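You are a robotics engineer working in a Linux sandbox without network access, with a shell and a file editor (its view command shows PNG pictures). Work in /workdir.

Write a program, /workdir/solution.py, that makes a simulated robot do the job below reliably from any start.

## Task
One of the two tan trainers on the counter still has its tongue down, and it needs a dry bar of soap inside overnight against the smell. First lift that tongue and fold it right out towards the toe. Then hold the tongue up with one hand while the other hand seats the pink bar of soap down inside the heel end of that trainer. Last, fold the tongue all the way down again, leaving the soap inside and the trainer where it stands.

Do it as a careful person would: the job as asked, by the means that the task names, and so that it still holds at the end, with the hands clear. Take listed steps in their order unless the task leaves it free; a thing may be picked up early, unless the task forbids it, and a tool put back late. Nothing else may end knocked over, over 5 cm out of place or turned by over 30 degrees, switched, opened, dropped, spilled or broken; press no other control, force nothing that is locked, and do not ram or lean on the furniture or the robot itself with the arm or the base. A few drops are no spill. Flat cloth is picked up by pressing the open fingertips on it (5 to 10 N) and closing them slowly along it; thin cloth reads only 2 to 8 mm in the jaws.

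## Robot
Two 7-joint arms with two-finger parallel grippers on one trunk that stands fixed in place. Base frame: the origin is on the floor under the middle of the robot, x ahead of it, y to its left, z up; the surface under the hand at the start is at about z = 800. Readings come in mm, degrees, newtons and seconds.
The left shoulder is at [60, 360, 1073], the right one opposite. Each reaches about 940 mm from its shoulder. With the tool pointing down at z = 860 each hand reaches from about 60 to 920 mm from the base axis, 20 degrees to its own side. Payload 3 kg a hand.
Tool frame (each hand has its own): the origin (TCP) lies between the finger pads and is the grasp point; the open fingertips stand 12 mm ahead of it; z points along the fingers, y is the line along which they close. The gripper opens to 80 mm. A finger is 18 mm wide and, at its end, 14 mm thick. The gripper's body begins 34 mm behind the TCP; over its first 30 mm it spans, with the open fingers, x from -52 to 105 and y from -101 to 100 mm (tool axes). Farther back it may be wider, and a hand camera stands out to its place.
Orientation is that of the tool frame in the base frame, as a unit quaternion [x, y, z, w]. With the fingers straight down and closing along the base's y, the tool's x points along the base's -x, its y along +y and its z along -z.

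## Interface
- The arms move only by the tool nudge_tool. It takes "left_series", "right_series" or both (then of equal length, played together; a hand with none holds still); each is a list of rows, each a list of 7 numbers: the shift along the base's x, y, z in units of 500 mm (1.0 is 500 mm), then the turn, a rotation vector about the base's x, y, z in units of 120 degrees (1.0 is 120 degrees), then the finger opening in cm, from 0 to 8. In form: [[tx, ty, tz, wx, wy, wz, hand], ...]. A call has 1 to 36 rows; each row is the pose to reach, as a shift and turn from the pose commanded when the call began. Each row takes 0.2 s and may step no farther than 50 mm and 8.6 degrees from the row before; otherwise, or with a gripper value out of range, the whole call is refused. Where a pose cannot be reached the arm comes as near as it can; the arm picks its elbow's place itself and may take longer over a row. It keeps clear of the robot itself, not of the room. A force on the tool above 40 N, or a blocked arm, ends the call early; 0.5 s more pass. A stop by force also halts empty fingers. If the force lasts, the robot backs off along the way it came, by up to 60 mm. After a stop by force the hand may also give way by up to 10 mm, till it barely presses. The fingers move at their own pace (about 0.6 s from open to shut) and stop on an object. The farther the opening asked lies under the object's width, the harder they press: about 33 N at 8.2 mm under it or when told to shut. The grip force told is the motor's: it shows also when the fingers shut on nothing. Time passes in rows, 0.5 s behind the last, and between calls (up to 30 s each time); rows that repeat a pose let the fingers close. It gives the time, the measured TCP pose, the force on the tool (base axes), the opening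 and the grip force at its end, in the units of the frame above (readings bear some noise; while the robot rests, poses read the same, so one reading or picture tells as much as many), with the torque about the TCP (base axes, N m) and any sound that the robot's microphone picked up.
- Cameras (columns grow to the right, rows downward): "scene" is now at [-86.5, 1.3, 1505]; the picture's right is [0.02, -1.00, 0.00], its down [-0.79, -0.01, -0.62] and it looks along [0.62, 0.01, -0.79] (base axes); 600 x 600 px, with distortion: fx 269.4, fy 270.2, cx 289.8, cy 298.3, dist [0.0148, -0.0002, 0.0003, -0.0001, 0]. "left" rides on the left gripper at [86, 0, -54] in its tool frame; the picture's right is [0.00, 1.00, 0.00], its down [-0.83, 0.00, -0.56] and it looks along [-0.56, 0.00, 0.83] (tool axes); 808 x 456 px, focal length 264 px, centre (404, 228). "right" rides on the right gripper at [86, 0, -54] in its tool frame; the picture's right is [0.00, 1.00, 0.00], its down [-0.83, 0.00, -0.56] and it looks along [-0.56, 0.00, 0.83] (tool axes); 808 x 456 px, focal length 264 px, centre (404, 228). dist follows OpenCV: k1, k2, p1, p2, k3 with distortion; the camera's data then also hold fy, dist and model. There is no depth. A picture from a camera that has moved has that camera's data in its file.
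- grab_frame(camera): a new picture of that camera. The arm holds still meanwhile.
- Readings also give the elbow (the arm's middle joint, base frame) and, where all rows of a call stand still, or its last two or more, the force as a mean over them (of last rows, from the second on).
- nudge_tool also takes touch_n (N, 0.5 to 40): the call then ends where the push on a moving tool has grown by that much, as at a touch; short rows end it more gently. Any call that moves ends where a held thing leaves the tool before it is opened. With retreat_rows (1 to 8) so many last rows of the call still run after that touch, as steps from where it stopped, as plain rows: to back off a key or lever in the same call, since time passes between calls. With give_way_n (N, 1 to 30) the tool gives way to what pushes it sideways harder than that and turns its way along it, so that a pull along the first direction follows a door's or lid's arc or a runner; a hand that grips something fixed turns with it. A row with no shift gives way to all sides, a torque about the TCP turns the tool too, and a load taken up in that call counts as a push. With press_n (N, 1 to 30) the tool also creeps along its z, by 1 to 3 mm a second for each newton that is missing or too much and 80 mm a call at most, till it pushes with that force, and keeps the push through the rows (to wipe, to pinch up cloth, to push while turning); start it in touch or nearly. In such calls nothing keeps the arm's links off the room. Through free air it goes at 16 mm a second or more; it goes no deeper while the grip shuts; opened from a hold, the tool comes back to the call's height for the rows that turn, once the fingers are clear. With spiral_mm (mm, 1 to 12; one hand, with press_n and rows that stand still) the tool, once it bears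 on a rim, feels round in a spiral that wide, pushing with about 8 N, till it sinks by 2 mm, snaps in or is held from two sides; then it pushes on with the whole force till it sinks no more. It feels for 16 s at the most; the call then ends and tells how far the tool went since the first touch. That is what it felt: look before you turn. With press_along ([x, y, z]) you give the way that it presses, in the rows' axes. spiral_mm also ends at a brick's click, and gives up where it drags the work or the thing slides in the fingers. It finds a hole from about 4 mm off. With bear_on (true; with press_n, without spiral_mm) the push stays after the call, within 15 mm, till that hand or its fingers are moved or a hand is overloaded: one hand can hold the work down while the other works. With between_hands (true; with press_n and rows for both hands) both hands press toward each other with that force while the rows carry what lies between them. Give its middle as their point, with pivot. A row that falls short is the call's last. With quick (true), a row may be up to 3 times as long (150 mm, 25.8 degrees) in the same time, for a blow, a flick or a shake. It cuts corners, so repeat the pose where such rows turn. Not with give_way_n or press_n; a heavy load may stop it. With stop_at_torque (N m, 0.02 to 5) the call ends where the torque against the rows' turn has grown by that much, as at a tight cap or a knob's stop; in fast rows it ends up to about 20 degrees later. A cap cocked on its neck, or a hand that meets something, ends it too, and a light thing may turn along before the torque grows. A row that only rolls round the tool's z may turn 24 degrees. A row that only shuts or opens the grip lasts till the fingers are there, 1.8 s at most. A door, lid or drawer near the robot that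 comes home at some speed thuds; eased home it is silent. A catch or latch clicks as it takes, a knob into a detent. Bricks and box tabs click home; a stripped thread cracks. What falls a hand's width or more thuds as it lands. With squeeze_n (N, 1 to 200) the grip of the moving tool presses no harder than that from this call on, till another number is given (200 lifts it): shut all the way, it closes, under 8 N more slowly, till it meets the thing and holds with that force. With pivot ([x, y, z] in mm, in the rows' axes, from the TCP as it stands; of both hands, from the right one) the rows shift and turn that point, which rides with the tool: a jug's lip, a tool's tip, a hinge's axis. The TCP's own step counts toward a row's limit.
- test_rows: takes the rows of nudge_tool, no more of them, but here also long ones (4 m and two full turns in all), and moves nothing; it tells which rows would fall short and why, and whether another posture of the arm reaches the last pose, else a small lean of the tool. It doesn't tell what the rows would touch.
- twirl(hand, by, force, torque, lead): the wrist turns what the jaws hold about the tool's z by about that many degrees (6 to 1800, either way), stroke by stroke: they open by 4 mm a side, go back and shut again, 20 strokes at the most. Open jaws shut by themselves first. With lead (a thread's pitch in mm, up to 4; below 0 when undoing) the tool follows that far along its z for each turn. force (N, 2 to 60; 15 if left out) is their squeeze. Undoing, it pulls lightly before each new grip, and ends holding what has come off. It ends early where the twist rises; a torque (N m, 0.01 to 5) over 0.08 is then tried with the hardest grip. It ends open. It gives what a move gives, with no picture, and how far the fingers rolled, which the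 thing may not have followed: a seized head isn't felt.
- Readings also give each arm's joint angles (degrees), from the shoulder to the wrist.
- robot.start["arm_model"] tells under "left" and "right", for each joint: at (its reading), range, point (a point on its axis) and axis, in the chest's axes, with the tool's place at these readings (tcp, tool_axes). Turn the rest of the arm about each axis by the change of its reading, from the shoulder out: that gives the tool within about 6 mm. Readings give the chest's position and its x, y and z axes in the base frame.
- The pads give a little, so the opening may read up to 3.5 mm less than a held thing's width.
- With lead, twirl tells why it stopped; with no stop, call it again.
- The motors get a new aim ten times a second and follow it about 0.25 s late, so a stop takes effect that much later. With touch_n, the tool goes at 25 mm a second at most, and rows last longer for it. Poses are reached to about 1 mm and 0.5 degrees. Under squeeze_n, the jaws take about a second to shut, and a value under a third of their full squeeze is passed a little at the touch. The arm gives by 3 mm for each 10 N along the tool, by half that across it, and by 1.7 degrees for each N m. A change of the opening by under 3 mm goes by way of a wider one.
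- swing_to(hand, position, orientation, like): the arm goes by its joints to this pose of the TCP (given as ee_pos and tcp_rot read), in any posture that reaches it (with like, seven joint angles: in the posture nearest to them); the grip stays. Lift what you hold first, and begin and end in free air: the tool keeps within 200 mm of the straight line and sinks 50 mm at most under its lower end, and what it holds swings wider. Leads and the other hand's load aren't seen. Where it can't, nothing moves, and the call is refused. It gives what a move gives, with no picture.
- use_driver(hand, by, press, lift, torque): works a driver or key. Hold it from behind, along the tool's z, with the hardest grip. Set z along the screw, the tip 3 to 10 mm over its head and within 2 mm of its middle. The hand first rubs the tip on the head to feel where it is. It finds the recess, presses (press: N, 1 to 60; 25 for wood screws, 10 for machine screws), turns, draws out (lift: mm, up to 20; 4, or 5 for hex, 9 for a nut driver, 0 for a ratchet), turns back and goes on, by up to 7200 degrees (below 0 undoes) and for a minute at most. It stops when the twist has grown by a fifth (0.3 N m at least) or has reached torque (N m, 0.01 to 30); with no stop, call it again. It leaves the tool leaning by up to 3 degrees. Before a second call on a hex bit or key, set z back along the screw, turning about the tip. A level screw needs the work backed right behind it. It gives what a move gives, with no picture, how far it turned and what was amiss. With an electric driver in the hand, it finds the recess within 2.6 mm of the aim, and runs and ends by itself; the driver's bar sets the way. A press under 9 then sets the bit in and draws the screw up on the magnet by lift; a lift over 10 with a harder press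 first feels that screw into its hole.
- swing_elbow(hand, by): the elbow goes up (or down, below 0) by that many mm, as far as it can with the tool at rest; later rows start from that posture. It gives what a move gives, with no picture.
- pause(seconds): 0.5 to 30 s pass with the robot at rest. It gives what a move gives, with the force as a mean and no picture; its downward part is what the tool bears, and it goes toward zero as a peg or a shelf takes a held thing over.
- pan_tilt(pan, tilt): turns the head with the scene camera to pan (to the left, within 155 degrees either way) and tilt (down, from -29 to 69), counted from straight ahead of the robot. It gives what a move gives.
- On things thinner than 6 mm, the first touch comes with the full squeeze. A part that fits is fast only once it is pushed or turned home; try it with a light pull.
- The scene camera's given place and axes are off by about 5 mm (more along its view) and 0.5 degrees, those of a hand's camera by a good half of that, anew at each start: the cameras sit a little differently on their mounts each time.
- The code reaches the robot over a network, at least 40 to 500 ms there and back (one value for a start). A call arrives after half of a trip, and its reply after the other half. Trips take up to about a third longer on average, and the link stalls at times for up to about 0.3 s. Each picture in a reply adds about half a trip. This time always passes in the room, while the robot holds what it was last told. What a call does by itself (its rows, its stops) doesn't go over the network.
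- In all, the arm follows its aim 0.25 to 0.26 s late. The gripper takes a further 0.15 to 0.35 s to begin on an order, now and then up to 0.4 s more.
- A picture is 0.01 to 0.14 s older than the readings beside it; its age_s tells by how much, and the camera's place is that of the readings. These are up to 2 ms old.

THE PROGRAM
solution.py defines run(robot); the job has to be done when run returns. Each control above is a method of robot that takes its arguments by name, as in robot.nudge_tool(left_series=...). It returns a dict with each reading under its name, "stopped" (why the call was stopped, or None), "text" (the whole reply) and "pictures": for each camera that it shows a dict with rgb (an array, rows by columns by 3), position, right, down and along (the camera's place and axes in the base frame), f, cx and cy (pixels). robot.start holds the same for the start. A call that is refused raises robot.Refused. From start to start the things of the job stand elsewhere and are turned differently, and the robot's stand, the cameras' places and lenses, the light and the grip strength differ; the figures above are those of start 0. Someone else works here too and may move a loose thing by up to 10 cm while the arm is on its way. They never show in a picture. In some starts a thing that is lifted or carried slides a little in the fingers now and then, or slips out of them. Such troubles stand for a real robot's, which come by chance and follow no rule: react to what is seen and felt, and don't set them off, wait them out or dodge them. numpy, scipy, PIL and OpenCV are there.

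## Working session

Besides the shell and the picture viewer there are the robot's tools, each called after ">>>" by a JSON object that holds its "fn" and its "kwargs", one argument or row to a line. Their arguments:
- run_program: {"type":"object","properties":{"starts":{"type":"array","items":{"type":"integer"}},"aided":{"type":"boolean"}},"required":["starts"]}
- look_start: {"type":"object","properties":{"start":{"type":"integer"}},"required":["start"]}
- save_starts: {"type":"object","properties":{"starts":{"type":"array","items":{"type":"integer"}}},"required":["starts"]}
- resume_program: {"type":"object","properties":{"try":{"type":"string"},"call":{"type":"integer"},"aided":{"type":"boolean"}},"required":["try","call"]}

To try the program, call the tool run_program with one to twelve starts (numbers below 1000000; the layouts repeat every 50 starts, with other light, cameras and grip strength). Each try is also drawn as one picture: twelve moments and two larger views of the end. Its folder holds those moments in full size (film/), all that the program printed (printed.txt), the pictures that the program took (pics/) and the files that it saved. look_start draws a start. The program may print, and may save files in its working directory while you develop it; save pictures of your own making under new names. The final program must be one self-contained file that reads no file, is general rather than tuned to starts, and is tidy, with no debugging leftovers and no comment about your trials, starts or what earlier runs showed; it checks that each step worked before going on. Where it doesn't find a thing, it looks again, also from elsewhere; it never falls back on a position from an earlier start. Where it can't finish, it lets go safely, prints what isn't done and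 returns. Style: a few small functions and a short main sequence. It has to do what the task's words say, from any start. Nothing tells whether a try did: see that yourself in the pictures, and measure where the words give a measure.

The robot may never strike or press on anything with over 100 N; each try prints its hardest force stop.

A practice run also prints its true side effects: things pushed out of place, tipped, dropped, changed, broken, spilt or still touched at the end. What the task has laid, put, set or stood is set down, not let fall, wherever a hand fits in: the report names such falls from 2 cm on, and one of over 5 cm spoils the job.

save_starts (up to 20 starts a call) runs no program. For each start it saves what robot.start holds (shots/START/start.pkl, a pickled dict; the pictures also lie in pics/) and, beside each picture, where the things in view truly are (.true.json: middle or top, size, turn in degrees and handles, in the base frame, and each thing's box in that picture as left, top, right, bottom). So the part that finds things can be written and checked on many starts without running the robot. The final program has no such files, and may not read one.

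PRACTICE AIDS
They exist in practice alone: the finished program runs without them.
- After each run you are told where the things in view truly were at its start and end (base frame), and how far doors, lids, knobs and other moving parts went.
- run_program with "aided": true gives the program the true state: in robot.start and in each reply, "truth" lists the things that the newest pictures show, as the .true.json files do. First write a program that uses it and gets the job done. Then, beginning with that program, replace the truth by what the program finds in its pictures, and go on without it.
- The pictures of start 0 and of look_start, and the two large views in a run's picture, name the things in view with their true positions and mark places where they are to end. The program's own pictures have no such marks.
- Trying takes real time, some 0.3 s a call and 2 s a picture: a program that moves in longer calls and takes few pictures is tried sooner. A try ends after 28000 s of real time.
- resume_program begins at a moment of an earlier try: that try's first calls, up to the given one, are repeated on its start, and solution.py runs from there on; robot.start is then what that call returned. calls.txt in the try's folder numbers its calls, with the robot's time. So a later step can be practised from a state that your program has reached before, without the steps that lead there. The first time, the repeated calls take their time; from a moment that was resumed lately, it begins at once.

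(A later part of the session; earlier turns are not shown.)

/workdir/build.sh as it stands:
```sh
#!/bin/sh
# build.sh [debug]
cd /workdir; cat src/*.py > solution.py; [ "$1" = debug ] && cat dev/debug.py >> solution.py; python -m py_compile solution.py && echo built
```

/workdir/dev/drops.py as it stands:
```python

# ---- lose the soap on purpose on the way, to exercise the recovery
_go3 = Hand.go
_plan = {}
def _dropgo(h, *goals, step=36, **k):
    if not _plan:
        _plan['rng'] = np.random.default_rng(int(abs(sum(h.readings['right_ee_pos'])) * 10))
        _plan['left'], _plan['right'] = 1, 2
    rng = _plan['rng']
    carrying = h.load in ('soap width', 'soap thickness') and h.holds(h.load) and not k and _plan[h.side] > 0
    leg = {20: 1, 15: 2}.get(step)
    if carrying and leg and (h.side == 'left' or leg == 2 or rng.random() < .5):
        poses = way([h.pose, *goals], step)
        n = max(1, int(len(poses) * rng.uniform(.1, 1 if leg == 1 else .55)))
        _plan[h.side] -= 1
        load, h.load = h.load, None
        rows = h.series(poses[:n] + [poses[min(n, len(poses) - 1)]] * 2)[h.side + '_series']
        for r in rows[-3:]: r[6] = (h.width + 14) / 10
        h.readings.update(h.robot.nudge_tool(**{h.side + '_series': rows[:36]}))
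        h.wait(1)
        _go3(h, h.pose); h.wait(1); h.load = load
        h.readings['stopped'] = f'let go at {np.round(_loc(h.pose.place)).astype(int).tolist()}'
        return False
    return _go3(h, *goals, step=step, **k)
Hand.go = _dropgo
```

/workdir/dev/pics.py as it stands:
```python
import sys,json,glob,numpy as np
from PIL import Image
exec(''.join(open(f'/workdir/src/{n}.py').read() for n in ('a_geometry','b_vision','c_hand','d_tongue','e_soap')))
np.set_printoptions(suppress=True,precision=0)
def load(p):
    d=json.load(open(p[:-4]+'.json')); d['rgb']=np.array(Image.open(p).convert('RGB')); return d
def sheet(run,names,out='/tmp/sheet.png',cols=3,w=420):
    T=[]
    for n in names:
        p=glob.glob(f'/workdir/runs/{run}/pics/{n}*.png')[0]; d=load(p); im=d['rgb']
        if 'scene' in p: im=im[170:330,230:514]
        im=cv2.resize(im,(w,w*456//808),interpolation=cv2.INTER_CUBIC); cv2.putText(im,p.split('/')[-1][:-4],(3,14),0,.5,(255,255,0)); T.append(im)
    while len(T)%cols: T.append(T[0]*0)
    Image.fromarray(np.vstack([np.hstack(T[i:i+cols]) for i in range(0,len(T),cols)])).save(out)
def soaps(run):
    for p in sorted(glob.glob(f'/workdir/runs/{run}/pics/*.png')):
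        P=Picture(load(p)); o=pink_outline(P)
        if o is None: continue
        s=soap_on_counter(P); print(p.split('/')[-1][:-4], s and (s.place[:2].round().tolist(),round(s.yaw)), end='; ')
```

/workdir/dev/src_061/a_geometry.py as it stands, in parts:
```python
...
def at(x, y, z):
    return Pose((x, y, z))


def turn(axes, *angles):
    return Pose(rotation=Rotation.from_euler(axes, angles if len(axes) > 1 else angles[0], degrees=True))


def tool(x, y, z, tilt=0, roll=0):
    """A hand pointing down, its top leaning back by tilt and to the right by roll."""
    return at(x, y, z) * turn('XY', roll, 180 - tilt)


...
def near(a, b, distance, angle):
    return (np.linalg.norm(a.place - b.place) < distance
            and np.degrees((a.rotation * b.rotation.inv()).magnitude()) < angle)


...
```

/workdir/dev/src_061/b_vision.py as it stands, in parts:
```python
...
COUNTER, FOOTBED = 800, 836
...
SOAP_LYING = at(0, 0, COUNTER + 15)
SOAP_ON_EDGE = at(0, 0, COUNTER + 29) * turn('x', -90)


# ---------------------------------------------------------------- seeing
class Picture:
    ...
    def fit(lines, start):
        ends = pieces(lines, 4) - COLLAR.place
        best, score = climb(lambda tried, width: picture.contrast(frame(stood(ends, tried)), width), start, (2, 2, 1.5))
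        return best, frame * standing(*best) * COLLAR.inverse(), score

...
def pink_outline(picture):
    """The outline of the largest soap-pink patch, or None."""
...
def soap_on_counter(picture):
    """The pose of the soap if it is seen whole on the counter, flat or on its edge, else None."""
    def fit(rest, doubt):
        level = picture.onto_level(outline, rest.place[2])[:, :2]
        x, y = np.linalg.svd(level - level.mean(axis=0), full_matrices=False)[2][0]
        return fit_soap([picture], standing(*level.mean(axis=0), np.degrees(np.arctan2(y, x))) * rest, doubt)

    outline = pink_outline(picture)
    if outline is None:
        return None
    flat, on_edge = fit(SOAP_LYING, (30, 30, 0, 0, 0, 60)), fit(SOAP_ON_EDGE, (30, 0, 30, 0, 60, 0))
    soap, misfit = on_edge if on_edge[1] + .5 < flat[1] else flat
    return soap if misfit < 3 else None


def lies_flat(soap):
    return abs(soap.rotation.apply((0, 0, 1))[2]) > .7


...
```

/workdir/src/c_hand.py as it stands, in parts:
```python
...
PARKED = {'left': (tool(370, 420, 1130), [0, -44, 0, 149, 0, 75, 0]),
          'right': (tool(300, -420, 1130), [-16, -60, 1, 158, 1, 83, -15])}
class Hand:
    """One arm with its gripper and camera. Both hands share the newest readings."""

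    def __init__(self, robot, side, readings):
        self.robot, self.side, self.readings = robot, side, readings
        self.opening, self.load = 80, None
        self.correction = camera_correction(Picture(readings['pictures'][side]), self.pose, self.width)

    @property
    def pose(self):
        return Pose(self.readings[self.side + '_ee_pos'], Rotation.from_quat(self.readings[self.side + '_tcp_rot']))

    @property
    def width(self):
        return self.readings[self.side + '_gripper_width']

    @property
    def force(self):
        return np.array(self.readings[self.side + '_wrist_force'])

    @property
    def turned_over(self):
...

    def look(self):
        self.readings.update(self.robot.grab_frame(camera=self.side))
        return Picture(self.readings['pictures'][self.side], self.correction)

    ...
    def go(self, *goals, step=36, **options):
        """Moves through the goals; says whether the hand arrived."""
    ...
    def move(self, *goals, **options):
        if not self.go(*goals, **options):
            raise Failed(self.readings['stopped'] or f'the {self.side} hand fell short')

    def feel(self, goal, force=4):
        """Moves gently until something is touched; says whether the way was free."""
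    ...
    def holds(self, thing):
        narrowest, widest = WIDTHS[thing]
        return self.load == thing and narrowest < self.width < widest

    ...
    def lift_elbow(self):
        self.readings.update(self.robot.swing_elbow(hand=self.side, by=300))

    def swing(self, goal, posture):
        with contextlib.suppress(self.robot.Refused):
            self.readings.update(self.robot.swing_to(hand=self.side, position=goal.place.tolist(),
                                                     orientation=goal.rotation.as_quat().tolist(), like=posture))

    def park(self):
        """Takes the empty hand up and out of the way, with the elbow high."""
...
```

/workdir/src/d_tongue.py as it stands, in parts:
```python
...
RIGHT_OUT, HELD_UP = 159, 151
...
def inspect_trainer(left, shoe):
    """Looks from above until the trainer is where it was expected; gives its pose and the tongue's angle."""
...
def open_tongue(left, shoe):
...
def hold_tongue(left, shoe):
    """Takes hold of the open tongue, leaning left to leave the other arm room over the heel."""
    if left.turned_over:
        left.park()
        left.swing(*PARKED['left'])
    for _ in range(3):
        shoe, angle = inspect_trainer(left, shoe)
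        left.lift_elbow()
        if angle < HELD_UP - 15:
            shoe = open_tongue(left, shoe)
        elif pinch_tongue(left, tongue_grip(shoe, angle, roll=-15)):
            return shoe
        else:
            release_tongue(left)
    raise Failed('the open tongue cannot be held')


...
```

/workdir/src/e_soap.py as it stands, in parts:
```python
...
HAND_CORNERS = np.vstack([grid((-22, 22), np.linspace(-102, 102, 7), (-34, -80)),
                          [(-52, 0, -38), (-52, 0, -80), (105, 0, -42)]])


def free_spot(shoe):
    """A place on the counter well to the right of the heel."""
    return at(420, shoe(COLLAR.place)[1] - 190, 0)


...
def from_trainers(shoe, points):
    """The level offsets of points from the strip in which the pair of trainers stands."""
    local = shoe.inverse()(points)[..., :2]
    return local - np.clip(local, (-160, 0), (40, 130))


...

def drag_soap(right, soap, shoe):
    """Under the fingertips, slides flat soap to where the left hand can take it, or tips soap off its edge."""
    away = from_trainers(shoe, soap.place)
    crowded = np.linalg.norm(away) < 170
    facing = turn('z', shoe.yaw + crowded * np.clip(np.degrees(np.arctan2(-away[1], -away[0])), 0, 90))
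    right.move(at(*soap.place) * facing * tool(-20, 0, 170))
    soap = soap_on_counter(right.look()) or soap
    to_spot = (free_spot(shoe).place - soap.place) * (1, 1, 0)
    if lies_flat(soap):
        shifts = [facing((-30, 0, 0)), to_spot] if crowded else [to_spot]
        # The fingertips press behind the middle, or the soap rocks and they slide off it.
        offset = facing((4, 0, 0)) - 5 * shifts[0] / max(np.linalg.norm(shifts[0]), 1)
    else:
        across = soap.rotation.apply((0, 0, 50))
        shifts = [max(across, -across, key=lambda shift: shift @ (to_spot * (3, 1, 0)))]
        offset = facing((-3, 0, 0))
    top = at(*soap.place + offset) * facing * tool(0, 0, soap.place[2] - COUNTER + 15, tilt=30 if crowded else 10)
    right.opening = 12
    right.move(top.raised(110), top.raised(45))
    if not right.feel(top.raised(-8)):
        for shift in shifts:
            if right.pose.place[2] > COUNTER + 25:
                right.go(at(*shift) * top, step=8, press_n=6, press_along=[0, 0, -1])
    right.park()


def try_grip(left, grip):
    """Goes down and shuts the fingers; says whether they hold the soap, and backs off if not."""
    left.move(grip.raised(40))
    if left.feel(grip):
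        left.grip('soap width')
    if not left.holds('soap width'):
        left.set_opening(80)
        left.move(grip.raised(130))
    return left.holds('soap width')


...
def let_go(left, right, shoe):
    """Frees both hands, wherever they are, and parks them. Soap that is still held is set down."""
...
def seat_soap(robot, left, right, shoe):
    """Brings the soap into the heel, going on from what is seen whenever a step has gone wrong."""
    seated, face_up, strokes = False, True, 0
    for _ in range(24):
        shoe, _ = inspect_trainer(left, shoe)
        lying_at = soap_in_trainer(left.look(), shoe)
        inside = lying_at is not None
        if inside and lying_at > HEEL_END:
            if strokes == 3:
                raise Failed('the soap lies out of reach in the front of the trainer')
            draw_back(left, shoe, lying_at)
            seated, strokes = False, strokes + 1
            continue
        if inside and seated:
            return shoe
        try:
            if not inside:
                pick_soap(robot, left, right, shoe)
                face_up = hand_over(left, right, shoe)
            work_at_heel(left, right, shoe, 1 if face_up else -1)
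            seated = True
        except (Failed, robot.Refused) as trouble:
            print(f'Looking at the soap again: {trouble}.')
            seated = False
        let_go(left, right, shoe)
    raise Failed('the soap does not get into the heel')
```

View /tmp/sheet.png

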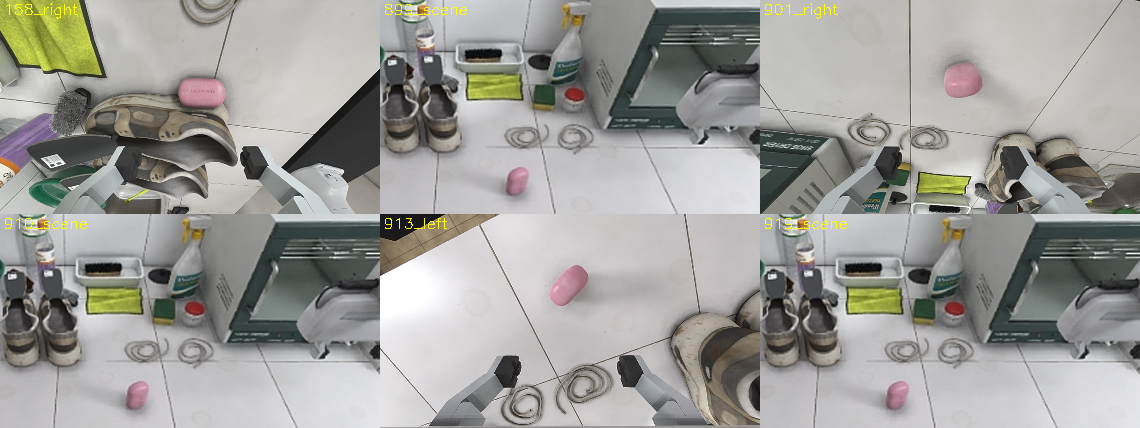

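```bash
cd /workdir && python - <<'E'
p='src/a_geometry.py'; s=open(p).read()
if 'SOAP_ON_EDGE =' not in s: p='src/b_vision.py'; s=open(p).read()
s=s.replace("SOAP_ON_EDGE = at(0, 0, COUNTER + 29) * turn('x', -90)\n","SOAP_ON_EDGE = at(0, 0, COUNTER + 29) * turn('x', -90)\nSOAP_ON_END = at(0, 0, COUNTER + 43.5) * turn('y', 90)\n")
open(p,'w').write(s)
p='src/b_vision.py'; s=open(p).read()
s=s.replace('on the counter, flat or on its edge, else None."""','on the counter, flat or standing, else None."""')
old=s[s.index("    flat, on_edge = fit("):s.index("    return soap if misfit < 3")]
s=s.replace(old,'''    fits = [fit(SOAP_LYING, (30, 30, 0, 0, 0, 60)), fit(SOAP_ON_EDGE, (30, 0, 30, 0, 60, 0)),
            *[fit(turn('z', yaw) * SOAP_ON_END, (0, 30, 30, 60, 0, 0)) for yaw in (30, 90, 150)]]
    soap, misfit = min(fits, key=lambda fitted: fitted[1] + (0 if lies_flat(fitted[0]) else .5))
''')
open(p,'w').write(s)
p='src/d_tongue.py'; s=open(p).read()
old=s[s.index("    if left.turned_over:"):s.index("            shoe = open_tongue(left, shoe)\n        elif pinch")]
s=s.replace(old,'''    for attempt in range(4):
        shoe, angle = inspect_trainer(left, shoe)
        left.lift_elbow()
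        if left.turned_over and attempt == 0:
            left.park()
            left.swing(*PARKED['left'])
        elif angle < HELD_UP - 15:
''')
open(p,'w').write(s)
p='src/e_soap.py'; s=open(p).read()
old=s[s.index("def drag_soap"):s.index("def try_grip")]
s=s.replace(old,'''def plan_drag(soap, shoe, facing):
    """How far from the soap's middle the fingertips are to press, and the shifts that they then make."""
    room = np.linalg.norm(from_trainers(shoe, soap.place))
    back = facing((-1, 0, 0))
    to_spot = (free_spot(shoe).place - soap.place) * (1, 1, 0)
    if not lies_flat(soap):
        across = soap.rotation.apply((0, 0, 50))
        return 3 * back, [max(across, -across, key=(back if room < 110 else to_spot * (3, 1, 0)).dot)]
    if room < 85:
        along = soap.rotation.apply((90, 0, 0))
        return max(0, 74 - room) * back, [max(along, -along, key=to_spot.dot) + 20 * back]
    # The fingertips press behind the middle, or the soap rocks and they slide off it.
    shifts = [30 * back, to_spot] if room < CROWDED else [to_spot]
    return -4 * back - 5 * shifts[0] / max(np.linalg.norm(shifts[0]), 1), shifts


def drag_soap(right, soap, shoe):
    """Under the fingertips, slides flat soap towards where the left hand can take it, or tips standing soap over."""
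    away = from_trainers(shoe, soap.place)
    crowded = np.linalg.norm(away) < CROWDED
    facing = turn('z', shoe.yaw + crowded * np.clip(np.degrees(np.arctan2(-away[1], -away[0])), 0, 90))
    right.move(at(*soap.place) * facing * tool(-20, 0, 170))
    soap = soap_on_counter(right.look()) or soap
    offset, shifts = plan_drag(soap, shoe, facing)
    top = at(*soap.place + offset) * facing * tool(0, 0, soap.place[2] - COUNTER + 15, tilt=30 if crowded else 10)
    right.opening = 12
    right.move(top * at(0, 0, -130), top * at(0, 0, -60))
    if not right.feel(top * at(0, 0, 9)):
        for shift in shifts:
            if near(right.pose, at(*right.pose.place[:2] - top.place[:2], 0) * top, 20, 10):
                right.go(at(*shift) * top, step=8, press_n=6, press_along=[0, 0, -1])
    right.go(right.pose * at(0, 0, -60))
    right.park()


''').replace("if near(right.pose, at(*right.pose.place[:2] - top.place[:2], 0) * top, 20, 10):","if abs(right.pose.place[2] - top.place[2]) < 20:")
s=s.replace('''(105, 0, -42)]])
''','''(105, 0, -42)]])
# Nearer to the trainers than this, the hand that drags the soap has to lean away from them.
CROWDED = 170
''')
s=s.replace('''    seated, face_up, strokes = False, True, 0
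''','''    seated, face_up, strokes, setbacks = False, True, 0, 0
''').replace('''            seated = False
        let_go(left, right, shoe)
''','''            seated = False
            setbacks += not (left.slipped or right.slipped)
        let_go(left, right, shoe)
        if setbacks > 5:
            break
''')
open(p,'w').write(s)
p='src/c_hand.py'; s=open(p).read()
s=s.replace('''    def look(self):
''','''    @property
    def slipped(self):
        return self.load is not None and not self.holds(self.load)

    def look(self):
''')
open(p,'w').write(s)
E
cat > /tmp/chk.py <<'E'
exec(open('/workdir/dev/pics.py').read())
import collections,time
from multiprocessing import Pool
def kind(s): return None if s is None else {815:'flat',829:'edge'}.get(int(round(s.place[2])),'end')
def f(p):
    j=p[:-4]+'.true.json'
    try: T=json.load(open(j))
    except Exception: return None
    T=T['things'] if isinstance(T,dict) else T
    t=[x for x in T if x['name']=='bar of soap']
    if not t or t[0]['foot_top_z'][0]>803 and t[0]['centre'][2]>845: return None
    z=t[0]['centre'][2]; s=soap_on_counter(Picture(load(p)))
    return ('flat' if z<818 else 'lean' if z<826 else 'edge' if z<835 else 'end', p.split('_')[-1][:-4]=='scene', kind(s), s and np.linalg.norm(s.place[:2]-t[0]['centre'][:2]))
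ps=glob.glob('/workdir/shots/*/pics/*.png')+glob.glob('/workdir/runs/06[67]_*/pics/*.png')
with Pool(8) as P: R=[r for r in P.map(f,ps,8) if r]
C=collections.defaultdict(list)
for r in R: C[r[:3]].append(r[3] or 0)
for k in sorted(C,key=str): print(k,len(C[k]),'err med %.0f max %.0f'%(np.median(C[k]),max(C[k])))
E
ls runs/067_start20/pics | grep -c true; OMP_NUM_THREADS=1 python /tmp/chk.py
```

```text
0
('flat', False, 'edge') 6 err med 13 max 20
('flat', False, 'end') 5 err med 26 max 31
('flat', False, 'flat') 43 err med 5 max 12
('flat', False, None) 46 err med 0 max 0
('flat', True, 'flat') 50 err med 7 max 17
```

```bash
cd /workdir && cat > /tmp/chk2.py <<'E'
exec(open('/workdir/dev/pics.py').read())
import collections
from multiprocessing import Pool
old={}; exec(''.join(open(f'/workdir/dev/src_061/{n}.py').read() for n in ('a_geometry','b_vision')),old)
def kind(s): return None if s is None else {815:'flat',829:'edge'}.get(int(round(s.place[2])),'end')
def f(p):
    d=load(p); P=Picture(d)
    if 'scene' not in p and (d['position'][2]>1080 or abs(d['position'][0])<1 ): 
        if '/000_' in p: return None
    if pink_outline(P) is None: return None
    a,b=old['soap_on_counter'](P),soap_on_counter(P)
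    return p[14:].replace('/pics/',' ')[:-4],kind(a),kind(b),b and b.place[:2].round().tolist(),b and round(np.degrees(np.arctan2(*b.rotation.apply((0,0,1))[1::-1])))
ps=sorted(glob.glob('/workdir/runs/061_*/pics/*.png')+glob.glob('/workdir/runs/062_start700/pics/*.png')+glob.glob('/workdir/runs/067_*/pics/*.png'))
with Pool(8) as P: R=[r for r in P.map(f,ps,8) if r]
print(collections.Counter((r[0].split('_')[-1],r[1],r[2]) for r in R))
ch=[r for r in R if r[1]!=r[2]]
print([r for r in ch if '067_start20' in r[0]][-6:])
print([r[:4] for r in ch if '067_start20' not in r[0] and r[1] is not None][:14])
E
OMP_NUM_THREADS=1 python /tmp/chk2.py
```

```text
Still running in the background as job /tmp/bash_jobs.1000/67ee88510bc0 (pid 12106).
```

```bash
cat /tmp/bash_jobs.1000/67ee88510bc0/stdout /tmp/bash_jobs.1000/67ee88510bc0/stderr | cut -c1-1200; nproc
```

```text
Counter({('scene', 'flat', 'flat'): 178, ('left', None, None): 176, ('left', 'flat', 'flat'): 125, ('right', None, None): 61, ('right', 'flat', 'flat'): 37, ('scene', 'flat', 'end'): 31, ('left', None, 'end'): 20, ('right', None, 'end'): 19, ('scene', 'edge', 'end'): 4, ('right', 'edge', 'edge'): 4})
[('067_start20 899_scene', 'flat', 'end', [442.0, -143.0], 30), ('067_start20 901_right', None, 'end', [431.0, -135.0], -158), ('067_start20 910_scene', 'flat', 'end', [442.0, -143.0], -147), ('067_start20 913_left', None, 'end', [427.0, -138.0], 22), ('067_start20 919_scene', 'flat', 'end', [443.0, -143.0], -147), ('067_start20 921_right', None, 'end', [430.0, -135.0], -158)]
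[('067_start26 326_scene', 'edge', 'end', [405.0, -134.0]), ('067_start26 328_scene', 'edge', 'end', [405.0, -134.0]), ('067_start28 331_scene', 'edge', 'end', [412.0, -73.0]), ('067_start28 333_scene', 'edge', 'end', [412.0, -73.0])]
2
```

```bash
cd /workdir && cat src/*.py dev/debug.py dev/drops.py > solution.py; python -m py_compile solution.py && awk 'length>120' src/*.py
```

```text
(no output)
```

>>> {"fn": "run_program", "kwargs": {
  "starts": [20,28,26,35,42,49],
  "aided": true
}}

```text
start 20: the program ran to its end; ended at 684 s after 373 calls; force stops 0; side effects: soap bar was dropped, not set down; picture: runs/068_start20/film.png
truly, at the start (base frame, mm): right shoe tongue middle [702.0, 65.0, 904.0], turned to -0.0 degrees (shut 0.0, open 160.0); bar of soap middle [489.0, -174.0, 815.0], turned 7.0 degrees; inside of the right trainer top [695.0, 61.0, 836.0], turned 8.0 degrees; toothbrush middle [738.0, 338.0, 863.0], turned 51.0 degrees; shoelace middle [633.0, -191.0, 802.0]; shoelace middle [632.0, -335.0, 802.0]; clear plastic box middle [747.0, 337.0, 830.0], turned -78.0 degrees; left tan trainer middle [711.0, 192.0, 861.0], turned 10.0 degrees; left shoe tongue middle [836.0, 214.0, 892.0], turned to 159.7 degrees (shut 0.0, open 160.0); tile cleaner bottle trigger middle [897.0, -306.0, 1025.0], turned to -0.0 degrees (shut 0.0, open 20.0); spray head middle [869.0, 633.0, 1105.0], turned to 0.0 degrees (shut -25.0, open 30.0); clear lid middle [746.0, 341.0, 802.0], turned -78.0 degrees; dial middle [770.0, -350.0, 848.0], turned to 0.0 degrees (shut 0.0, open 355.0); sponge middle [800.0, -265.0, 816.0]; right tan trainer middle [694.0, 63.0, 861.0], turned 8.0 degrees; kitchen timer middle [770.0, -350.0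, 817.0], turned -100.0 degrees
truly, at the end (base frame, mm): right shoe tongue middle [698.0, 65.0, 904.0], turned to -0.0 degrees (shut 0.0, open 160.0); bar of soap middle [625.0, 56.0, 850.0], turned 15.0 degrees; inside of the right trainer top [692.0, 62.0, 836.0], turned 11.0 degrees; dryer door middle [646.0, -606.0, 1022.0], turned to 0.0 degrees (shut 0.0, open 115.0)
truly, parts that move: right shoe tongue turns from 0 (shut) to 160 (open) degrees: -0 at the start, -0 to 159.4 on the way, -0 at the end; left shoe tongue turns from 0 (shut) to 160 (open) degrees: 159.7 at the start, 159.7 to 159.7 on the way, 159.7 at the end; tile cleaner bottle trigger turns from 0 (shut) to 20 (open) degrees: -0 at the start, -0 to -0 on the way, -0 at the end; spray head turns from -25 (shut) to 30 (open) degrees: 0 at the start, 0 to 0 on the way, 0 at the end; dial turns from 0 (shut) to 355 (open) degrees: 0 at the start, 0 to 0 on the way, 0 at the end; dryer door turns from 0 (shut) to 115 (open) degrees: 0 at the start, 0 to 0 on the way, 0 at the end
Looking at the soap again: let go at [-339, -153, 986].
Looking at the soap again: let go at [-149, -92, 975].
Looking at the soap again: let go at [-146, -64, 973].
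Looking at the soap again: the left hand has lost its grip on the tongue.
Done: the soap lies in the heel and the tongue is down.

start 28: the program ran to its end; ended at 736 s after 445 calls; force stops 0; side effects: none; picture: runs/068_start28/film.png
truly, at the start (base frame, mm): right shoe tongue middle [652.0, 115.0, 904.0], turned to -0.0 degrees (shut 0.0, open 160.0); bar of soap middle [374.0, -14.0, 815.0], turned 20.0 degrees; inside of the right trainer top [645.0, 111.0, 836.0], turned 8.0 degrees; tile cleaner bottle trigger middle [847.0, -256.0, 1025.0], turned to -0.0 degrees (shut 0.0, open 20.0); left tan trainer middle [661.0, 242.0, 861.0], turned 10.0 degrees; toothbrush middle [688.0, 388.0, 863.0], turned 51.0 degrees; left shoe tongue middle [786.0, 264.0, 892.0], turned to 159.7 degrees (shut 0.0, open 160.0); bottle cap middle [904.0, 176.0, 1028.0], turned -140.0 degrees; right tan trainer middle [644.0, 113.0, 861.0], turned 8.0 degrees; clear plastic box middle [697.0, 387.0, 830.0], turned -78.0 degrees; dial middle [720.0, -300.0, 848.0], turned to 0.0 degrees (shut 0.0, open 355.0); clear lid middle [696.0, 391.0, 802.0], turned -78.0 degrees; shoelace middle [583.0, -141.0, 802.0]; tile cleaner bottle middle [860.0, -290.0, 935.0], turned -70.0 degrees; sponge middle [750.0, -215.0, 816.0]; dryer door middle [596.0, -556.0, 1022.0], turned to 0.0 degrees (shut 0.0, open 115.0)
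truly, at the end (base frame, mm): right shoe tongue middle [653.0, 117.0, 904.0], turned to -0.0 degrees (shut 0.0, open 160.0); bar of soap middle [568.0, 100.0, 851.0], turned 179.0 degrees; inside of the right trainer top [647.0, 113.0, 836.0], turned 8.0 degrees; dryer door middle [596.0, -556.0, 1022.0], turned to 0.0 degrees (shut 0.0, open 115.0); toothbrush middle [688.0, 388.0, 863.0], turned 51.0 degrees; left tan trainer middle [661.0, 242.0, 861.0], turned 10.0 degrees; clear plastic box middle [697.0, 387.0, 830.0], turned -78.0 degrees
truly, parts that move: right shoe tongue turns from 0 (shut) to 160 (open) degrees: -0 at the start, -0 to 159.7 on the way, -0 at the end; tile cleaner bottle trigger turns from 0 (shut) to 20 (open) degrees: -0 at the start, -0 to -0 on the way, -0 at the end; left shoe tongue turns from 0 (shut) to 160 (open) degrees: 159.7 at the start, 159.7 to 159.7 on the way, 159.7 at the end; dial turns from 0 (shut) to 355 (open) degrees: 0 at the start, 0 to 0 on the way, 0 at the end; dryer door turns from 0 (shut) to 115 (open) degrees: 0 at the start, 0 to 0 on the way, 0 at the end
Looking at the soap again: let go at [-327, -86, 940].
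Looking at the soap again: stopped in row 11 (left hand): the held thing left the tool; the commanded pose is now the measured one.
Looking at the soap again: stopped in row 11 (left hand): the held thing left the tool; the commanded pose is now the measured one.
Looking at the soap again: let go at [-149, -120, 976].
Looking at the soap again: let go at [-150, -119, 974].
Looking at the soap again: stopped in row 12 (left hand): the held thing left the tool; the commanded pose is now the measured one.
Done: the soap lies in the heel and the tongue is down.

start 26: the program ran to its end; ended at 648 s after 347 calls; force stops 0; side effects: none; picture: runs/068_start26/film.png
truly, at the start (base frame, mm): right shoe tongue middle [702.0, 64.0, 904.0], turned to -0.0 degrees (shut 0.0, open 160.0); bar of soap middle [467.0, -74.0, 815.0], turned 88.0 degrees; inside of the right trainer top [695.0, 61.0, 836.0], turned 8.0 degrees; toothbrush middle [738.0, 338.0, 863.0], turned 51.0 degrees; tile cleaner bottle trigger middle [897.0, -306.0, 1025.0], turned to -0.0 degrees (shut 0.0, open 20.0); clear plastic box middle [747.0, 336.0, 830.0], turned -78.0 degrees; left tan trainer middle [711.0, 192.0, 861.0], turned 10.0 degrees; clear lid middle [746.0, 341.0, 802.0], turned -78.0 degrees; left shoe tongue middle [836.0, 214.0, 892.0], turned to 159.7 degrees (shut 0.0, open 160.0); shoelace middle [633.0, -191.0, 802.0]; dial middle [770.0, -350.0, 848.0], turned to 0.0 degrees (shut 0.0, open 355.0); spray head middle [869.0, 633.0, 1105.0], turned to 0.0 degrees (shut -25.0, open 30.0); sponge middle [800.0, -265.0, 816.0]; shoelace middle [632.0, -336.0, 802.0]; right tan trainer middle [694.0, 63.0, 861.0], turned 8.0 degrees; kitchen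 timer middle [770.0, -350.0, 817.0], turned -100.0 degrees
truly, at the end (base frame, mm): right shoe tongue middle [700.0, 68.0, 904.0], turned to -0.0 degrees (shut 0.0, open 160.0); bar of soap middle [620.0, 58.0, 851.0], turned 14.0 degrees; inside of the right trainer top [693.0, 64.0, 836.0], turned 9.0 degrees; dryer door middle [646.0, -606.0, 1022.0], turned to 0.0 degrees (shut 0.0, open 115.0)
truly, parts that move: right shoe tongue turns from 0 (shut) to 160 (open) degrees: -0 at the start, -0 to 159.4 on the way, -0 at the end; tile cleaner bottle trigger turns from 0 (shut) to 20 (open) degrees: -0 at the start, -0 to -0 on the way, -0 at the end; left shoe tongue turns from 0 (shut) to 160 (open) degrees: 159.7 at the start, 159.7 to 159.7 on the way, 159.7 at the end; dial turns from 0 (shut) to 355 (open) degrees: 0 at the start, 0 to 0 on the way, 0 at the end; spray head turns from -25 (shut) to 30 (open) degrees: 0 at the start, 0 to 0 on the way, 0 at the end; dryer door turns from 0 (shut) to 115 (open) degrees: 0 at the start, 0 to 0 on the way, 0 at the end
Looking at the soap again: let go at [-330, -140, 969].
Looking at the soap again: let go at [-144, -50, 975].
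Looking at the soap again: let go at [-147, -92, 975].
Done: the soap lies in the heel and the tongue is down.

start 35: the program ran to its end; ended at 619 s after 363 calls; force stops 0; side effects: soap bar was dropped, not set down; picture: runs/068_start35/film.png
truly, at the start (base frame, mm): right shoe tongue middle [602.0, 115.0, 904.0], turned to -0.0 degrees (shut 0.0, open 160.0); bar of soap middle [558.0, -26.0, 815.0], turned 14.0 degrees; inside of the right trainer top [595.0, 111.0, 836.0], turned 8.0 degrees; tile cleaner bottle trigger middle [797.0, -256.0, 1025.0], turned to -0.0 degrees (shut 0.0, open 20.0); toothbrush middle [638.0, 388.0, 863.0], turned 51.0 degrees; left shoe tongue middle [736.0, 264.0, 892.0], turned to 159.7 degrees (shut 0.0, open 160.0); clear plastic box middle [647.0, 387.0, 830.0], turned -78.0 degrees; bottle cap middle [854.0, 176.0, 1028.0], turned -140.0 degrees; left tan trainer middle [611.0, 242.0, 861.0], turned 10.0 degrees; clear lid middle [646.0, 391.0, 802.0], turned -78.0 degrees; shoelace middle [533.0, -141.0, 802.0]; bottle cap middle [942.0, 217.0, 1118.0], turned -125.0 degrees; sponge middle [700.0, -215.0, 816.0]; dial middle [670.0, -300.0, 848.0], turned to 0.0 degrees (shut 0.0, open 355.0); spray head middle [769.0, 683.0, 1105.0], turned to 0.0 degrees (shut -25.0, open 30.0); right tan trainer middle [594.0, 113.0, 861.0], turned 8.0 degrees
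truly, at the end (base frame, mm): right shoe tongue middle [601.0, 116.0, 904.0], turned to -0.0 degrees (shut 0.0, open 160.0); bar of soap middle [523.0, 105.0, 850.0], turned 14.0 degrees; inside of the right trainer top [594.0, 112.0, 836.0], turned 8.0 degrees; dryer door middle [546.0, -556.0, 1022.0], turned to 0.0 degrees (shut 0.0, open 115.0); toothbrush middle [638.0, 388.0, 863.0], turned 51.0 degrees; clear plastic box middle [647.0, 387.0, 830.0], turned -78.0 degrees; left tan trainer middle [611.0, 242.0, 861.0], turned 10.0 degrees; shoelace middle [532.0, -285.0, 802.0]; clear lid middle [646.0, 391.0, 802.0], turned -78.0 degrees; dryer heat knob middle [547.0, -625.0, 836.0], turned to 0.0 degrees (shut 0.0, open 90.0)
truly, parts that move: right shoe tongue turns from 0 (shut) to 160 (open) degrees: -0 at the start, -0 to 160 on the way, -0 at the end; tile cleaner bottle trigger turns from 0 (shut) to 20 (open) degrees: -0 at the start, -0 to -0 on the way, -0 at the end; left shoe tongue turns from 0 (shut) to 160 (open) degrees: 159.7 at the start, 159.7 to 159.7 on the way, 159.7 at the end; dial turns from 0 (shut) to 355 (open) degrees: 0 at the start, 0 to 0 on the way, 0 at the end; spray head turns from -25 (shut) to 30 (open) degrees: 0 at the start, 0 to 0 on the way, 0 at the end; dryer door turns from 0 (shut) to 115 (open) degrees: 0 at the start, 0 to 0 on the way, 0 at the end; dryer heat knob turns from 0 (shut) to 90 (open) degrees: 0 at the start, 0 to 0 on the way, 0 at the end
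Looking at the soap again: let go at [-242, -169, 932].
Looking at the soap again: let go at [-218, -157, 989].
Looking at the soap again: let go at [-151, -121, 974].
Done: the soap lies in the heel and the tongue is down.

start 42: the program ran to its end; ended at 616 s after 366 calls; force stops 0; side effects: none; picture: runs/068_start42/film.png
truly, at the start (base frame, mm): right shoe tongue middle [652.0, 14.0, 904.0], turned to -0.0 degrees (shut 0.0, open 160.0); bar of soap middle [468.0, -209.0, 815.0], turned 129.0 degrees; inside of the right trainer top [645.0, 11.0, 836.0], turned 8.0 degrees; tile cleaner bottle trigger middle [847.0, -356.0, 1025.0], turned to -0.0 degrees (shut 0.0, open 20.0); shoelace middle [583.0, -241.0, 802.0]; toothbrush middle [688.0, 288.0, 863.0], turned 51.0 degrees; spray switch middle [799.0, 587.0, 1125.0], turned to -0.0 degrees (shut 0.0, open 22.0); left shoe tongue middle [786.0, 164.0, 892.0], turned to 159.7 degrees (shut 0.0, open 160.0); bottle cap middle [904.0, 76.0, 1028.0], turned -140.0 degrees; spray head middle [819.0, 583.0, 1105.0], turned to 0.0 degrees (shut -25.0, open 30.0); dial middle [720.0, -400.0, 848.0], turned to 0.0 degrees (shut 0.0, open 355.0); shoelace middle [582.0, -386.0, 802.0]; clear plastic box middle [697.0, 286.0, 830.0], turned -78.0 degrees; sponge middle [750.0, -315.0, 816.0]; left tan trainer middle [661.0, 142.0, 861.0], turned 10.0 degrees; right tan trainer middle [644.0, 13.0, 861.0], turned 8.0 degrees
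truly, at the end (base frame, mm): right shoe tongue middle [652.0, 19.0, 904.0], turned to -0.0 degrees (shut 0.0, open 160.0); bar of soap middle [568.0, 1.0, 851.0], turned -179.0 degrees; inside of the right trainer top [645.0, 15.0, 836.0], turned 9.0 degrees; dryer door middle [595.0, -656.0, 1022.0], turned to 0.0 degrees (shut 0.0, open 115.0); shoelace middle [582.0, -386.0, 802.0]; dark grey rag middle [539.0, 665.0, 807.0]; toothbrush middle [688.0, 288.0, 863.0], turned 51.0 degrees
truly, parts that move: right shoe tongue turns from 0 (shut) to 160 (open) degrees: -0 at the start, -0 to 160 on the way, -0 at the end; tile cleaner bottle trigger turns from 0 (shut) to 20 (open) degrees: -0 at the start, -0 to -0 on the way, -0 at the end; spray switch turns from 0 (shut) to 22 (open) degrees: -0 at the start, -0 to -0 on the way, -0 at the end; left shoe tongue turns from 0 (shut) to 160 (open) degrees: 159.7 at the start, 159.7 to 159.7 on the way, 159.7 at the end; spray head turns from -25 (shut) to 30 (open) degrees: 0 at the start, 0 to 0 on the way, 0 at the end; dial turns from 0 (shut) to 355 (open) degrees: 0 at the start, 0 to 0 on the way, 0 at the end; dryer door turns from 0 (shut) to 115 (open) degrees: 0 at the start, 0 to 0 on the way, 0 at the end
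Looking at the soap again: let go at [-296, -156, 992].
Looking at the soap again: let go at [-243, -152, 986].
Looking at the soap again: let go at [-146, -63, 975].
Done: the soap lies in the heel and the tongue is down.

start 49: the program ran to its end; ended at 611 s after 363 calls; force stops 0; side effects: none; picture: runs/068_start49/film.png
truly, at the start (base frame, mm): right shoe tongue middle [541.0, 24.0, 904.0], turned to -0.0 degrees (shut 0.0, open 160.0); bar of soap middle [399.0, -162.0, 815.0], turned 88.0 degrees; inside of the right trainer top [534.0, 21.0, 836.0], turned 4.0 degrees; toothbrush middle [688.0, 338.0, 863.0], turned 51.0 degrees; left tan trainer middle [661.0, 192.0, 861.0], turned 10.0 degrees; left shoe tongue middle [786.0, 214.0, 892.0], turned to 159.7 degrees (shut 0.0, open 160.0); clear plastic box middle [697.0, 336.0, 830.0], turned -78.0 degrees; clear lid middle [696.0, 341.0, 802.0], turned -78.0 degrees; tile cleaner bottle trigger middle [847.0, -306.0, 1025.0], turned to -0.0 degrees (shut 0.0, open 20.0); bottle cap middle [904.0, 126.0, 1028.0], turned -140.0 degrees; right tan trainer middle [533.0, 23.0, 861.0], turned 4.0 degrees; dryer door middle [596.0, -606.0, 1022.0], turned to 0.0 degrees (shut 0.0, open 115.0); shoelace middle [583.0, -191.0, 802.0]; shoelace middle [582.0, -336.0, 802.0]; dial middle [720.0, -350.0, 848.0], turned to 0.0 degrees (shut 0.0, open 355.0); spray head middle [819.0, 633.0, 1105.0], turned to 0.0 degrees (shut -25.0, open 30.0)
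truly, at the end (base frame, mm): right shoe tongue middle [540.0, 25.0, 904.0], turned to -0.0 degrees (shut 0.0, open 160.0); bar of soap middle [460.0, 20.0, 850.0], turned -6.0 degrees; inside of the right trainer top [533.0, 23.0, 836.0], turned 3.0 degrees; dryer door middle [596.0, -606.0, 1022.0], turned to 0.0 degrees (shut 0.0, open 115.0); toothbrush middle [688.0, 338.0, 863.0], turned 51.0 degrees; shoelace middle [582.0, -336.0, 802.0]
truly, parts that move: right shoe tongue turns from 0 (shut) to 160 (open) degrees: -0 at the start, -0 to 159.3 on the way, -0 at the end; left shoe tongue turns from 0 (shut) to 160 (open) degrees: 159.7 at the start, 159.7 to 159.7 on the way, 159.7 at the end; tile cleaner bottle trigger turns from 0 (shut) to 20 (open) degrees: -0 at the start, -0 to -0 on the way, -0 at the end; dryer door turns from 0 (shut) to 115 (open) degrees: 0 at the start, 0 to 0 on the way, 0 at the end; dial turns from 0 (shut) to 355 (open) degrees: 0 at the start, 0 to 0 on the way, 0 at the end; spray head turns from -25 (shut) to 30 (open) degrees: 0 at the start, 0 to 0 on the way, 0 at the end
Looking at the soap again: let go at [-209, -154, 875].
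Looking at the soap again: let go at [-146, -78, 976].
Looking at the soap again: let go at [-156, -134, 979].
Done: the soap lies in the heel and the tongue is down.
```

```bash
cd /workdir; python - <<'E'
import re,glob
for f in sorted(glob.glob('/workdir/runs/068_start*/trace.txt')):
    out=[]; first=None
    for l in open(f):
        m=re.search(r'soap \[([-\d.]+), ([-\d.]+), [\d.]+\] y\S+ t(\d+)',l)
        s=m and f"({float(m[1]):.0f},{float(m[2]):.0f},t{m[3]})"
        if 'feel right' in l and re.search(r' w 1[0-4]\.',l): first=s
        if 'drag_soap done' in l: out.append(f"{first}>{s}"); first=None
        m=re.search(r' swing (\w+) -> \[(-?\d+)',l)
        if m: out.append(f"swing {m[1]} j1={m[2]}")
    print(f.split('/')[-2],' '.join(out))
E
./build.sh; rm -rf dev/src_069; cp -r src dev/src_069; wc -l solution.py; awk 'length>120' solution.py | wc -l; grep -n -i "truth\|debug\|open(\|imwrite\|np.save\|pickle\|_log" solution.py
```

```text
068_start20 (-180,-91,t180)>(-366,-157,t180) (-185,-113,t180)>(-369,-157,t180)
068_start26 (-278,0,t180)>(-368,-152,t169) swing left j1=-4 (-187,-119,t180)>(-362,-163,t180)
068_start28 (-344,-173,t96)>(-296,-180,t0) (-172,-89,t180)>(-313,-167,t180) (-192,-88,t2)>(-311,-166,t0)
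068_start35 (-124,-132,t0)>(-268,-170,t0) (-277,-7,t0)>(-266,-164,t11) swing left j1=-4 (-206,-80,t180)>(-267,-166,t169)
068_start42 (-275,-194,t0)>(-319,-169,t0) (-245,-36,t2)>(-314,-154,t0) swing left j1=-4 (-159,-125,t11)>(-320,-161,t0)
068_start49 swing left j1=-4 (-188,-112,t0)>(-190,-185,t11) (-200,-132,t84)>(-195,-174,t0) (-195,-174,t0)>(-190,-188,t11)
built
879 solution.py
0
```

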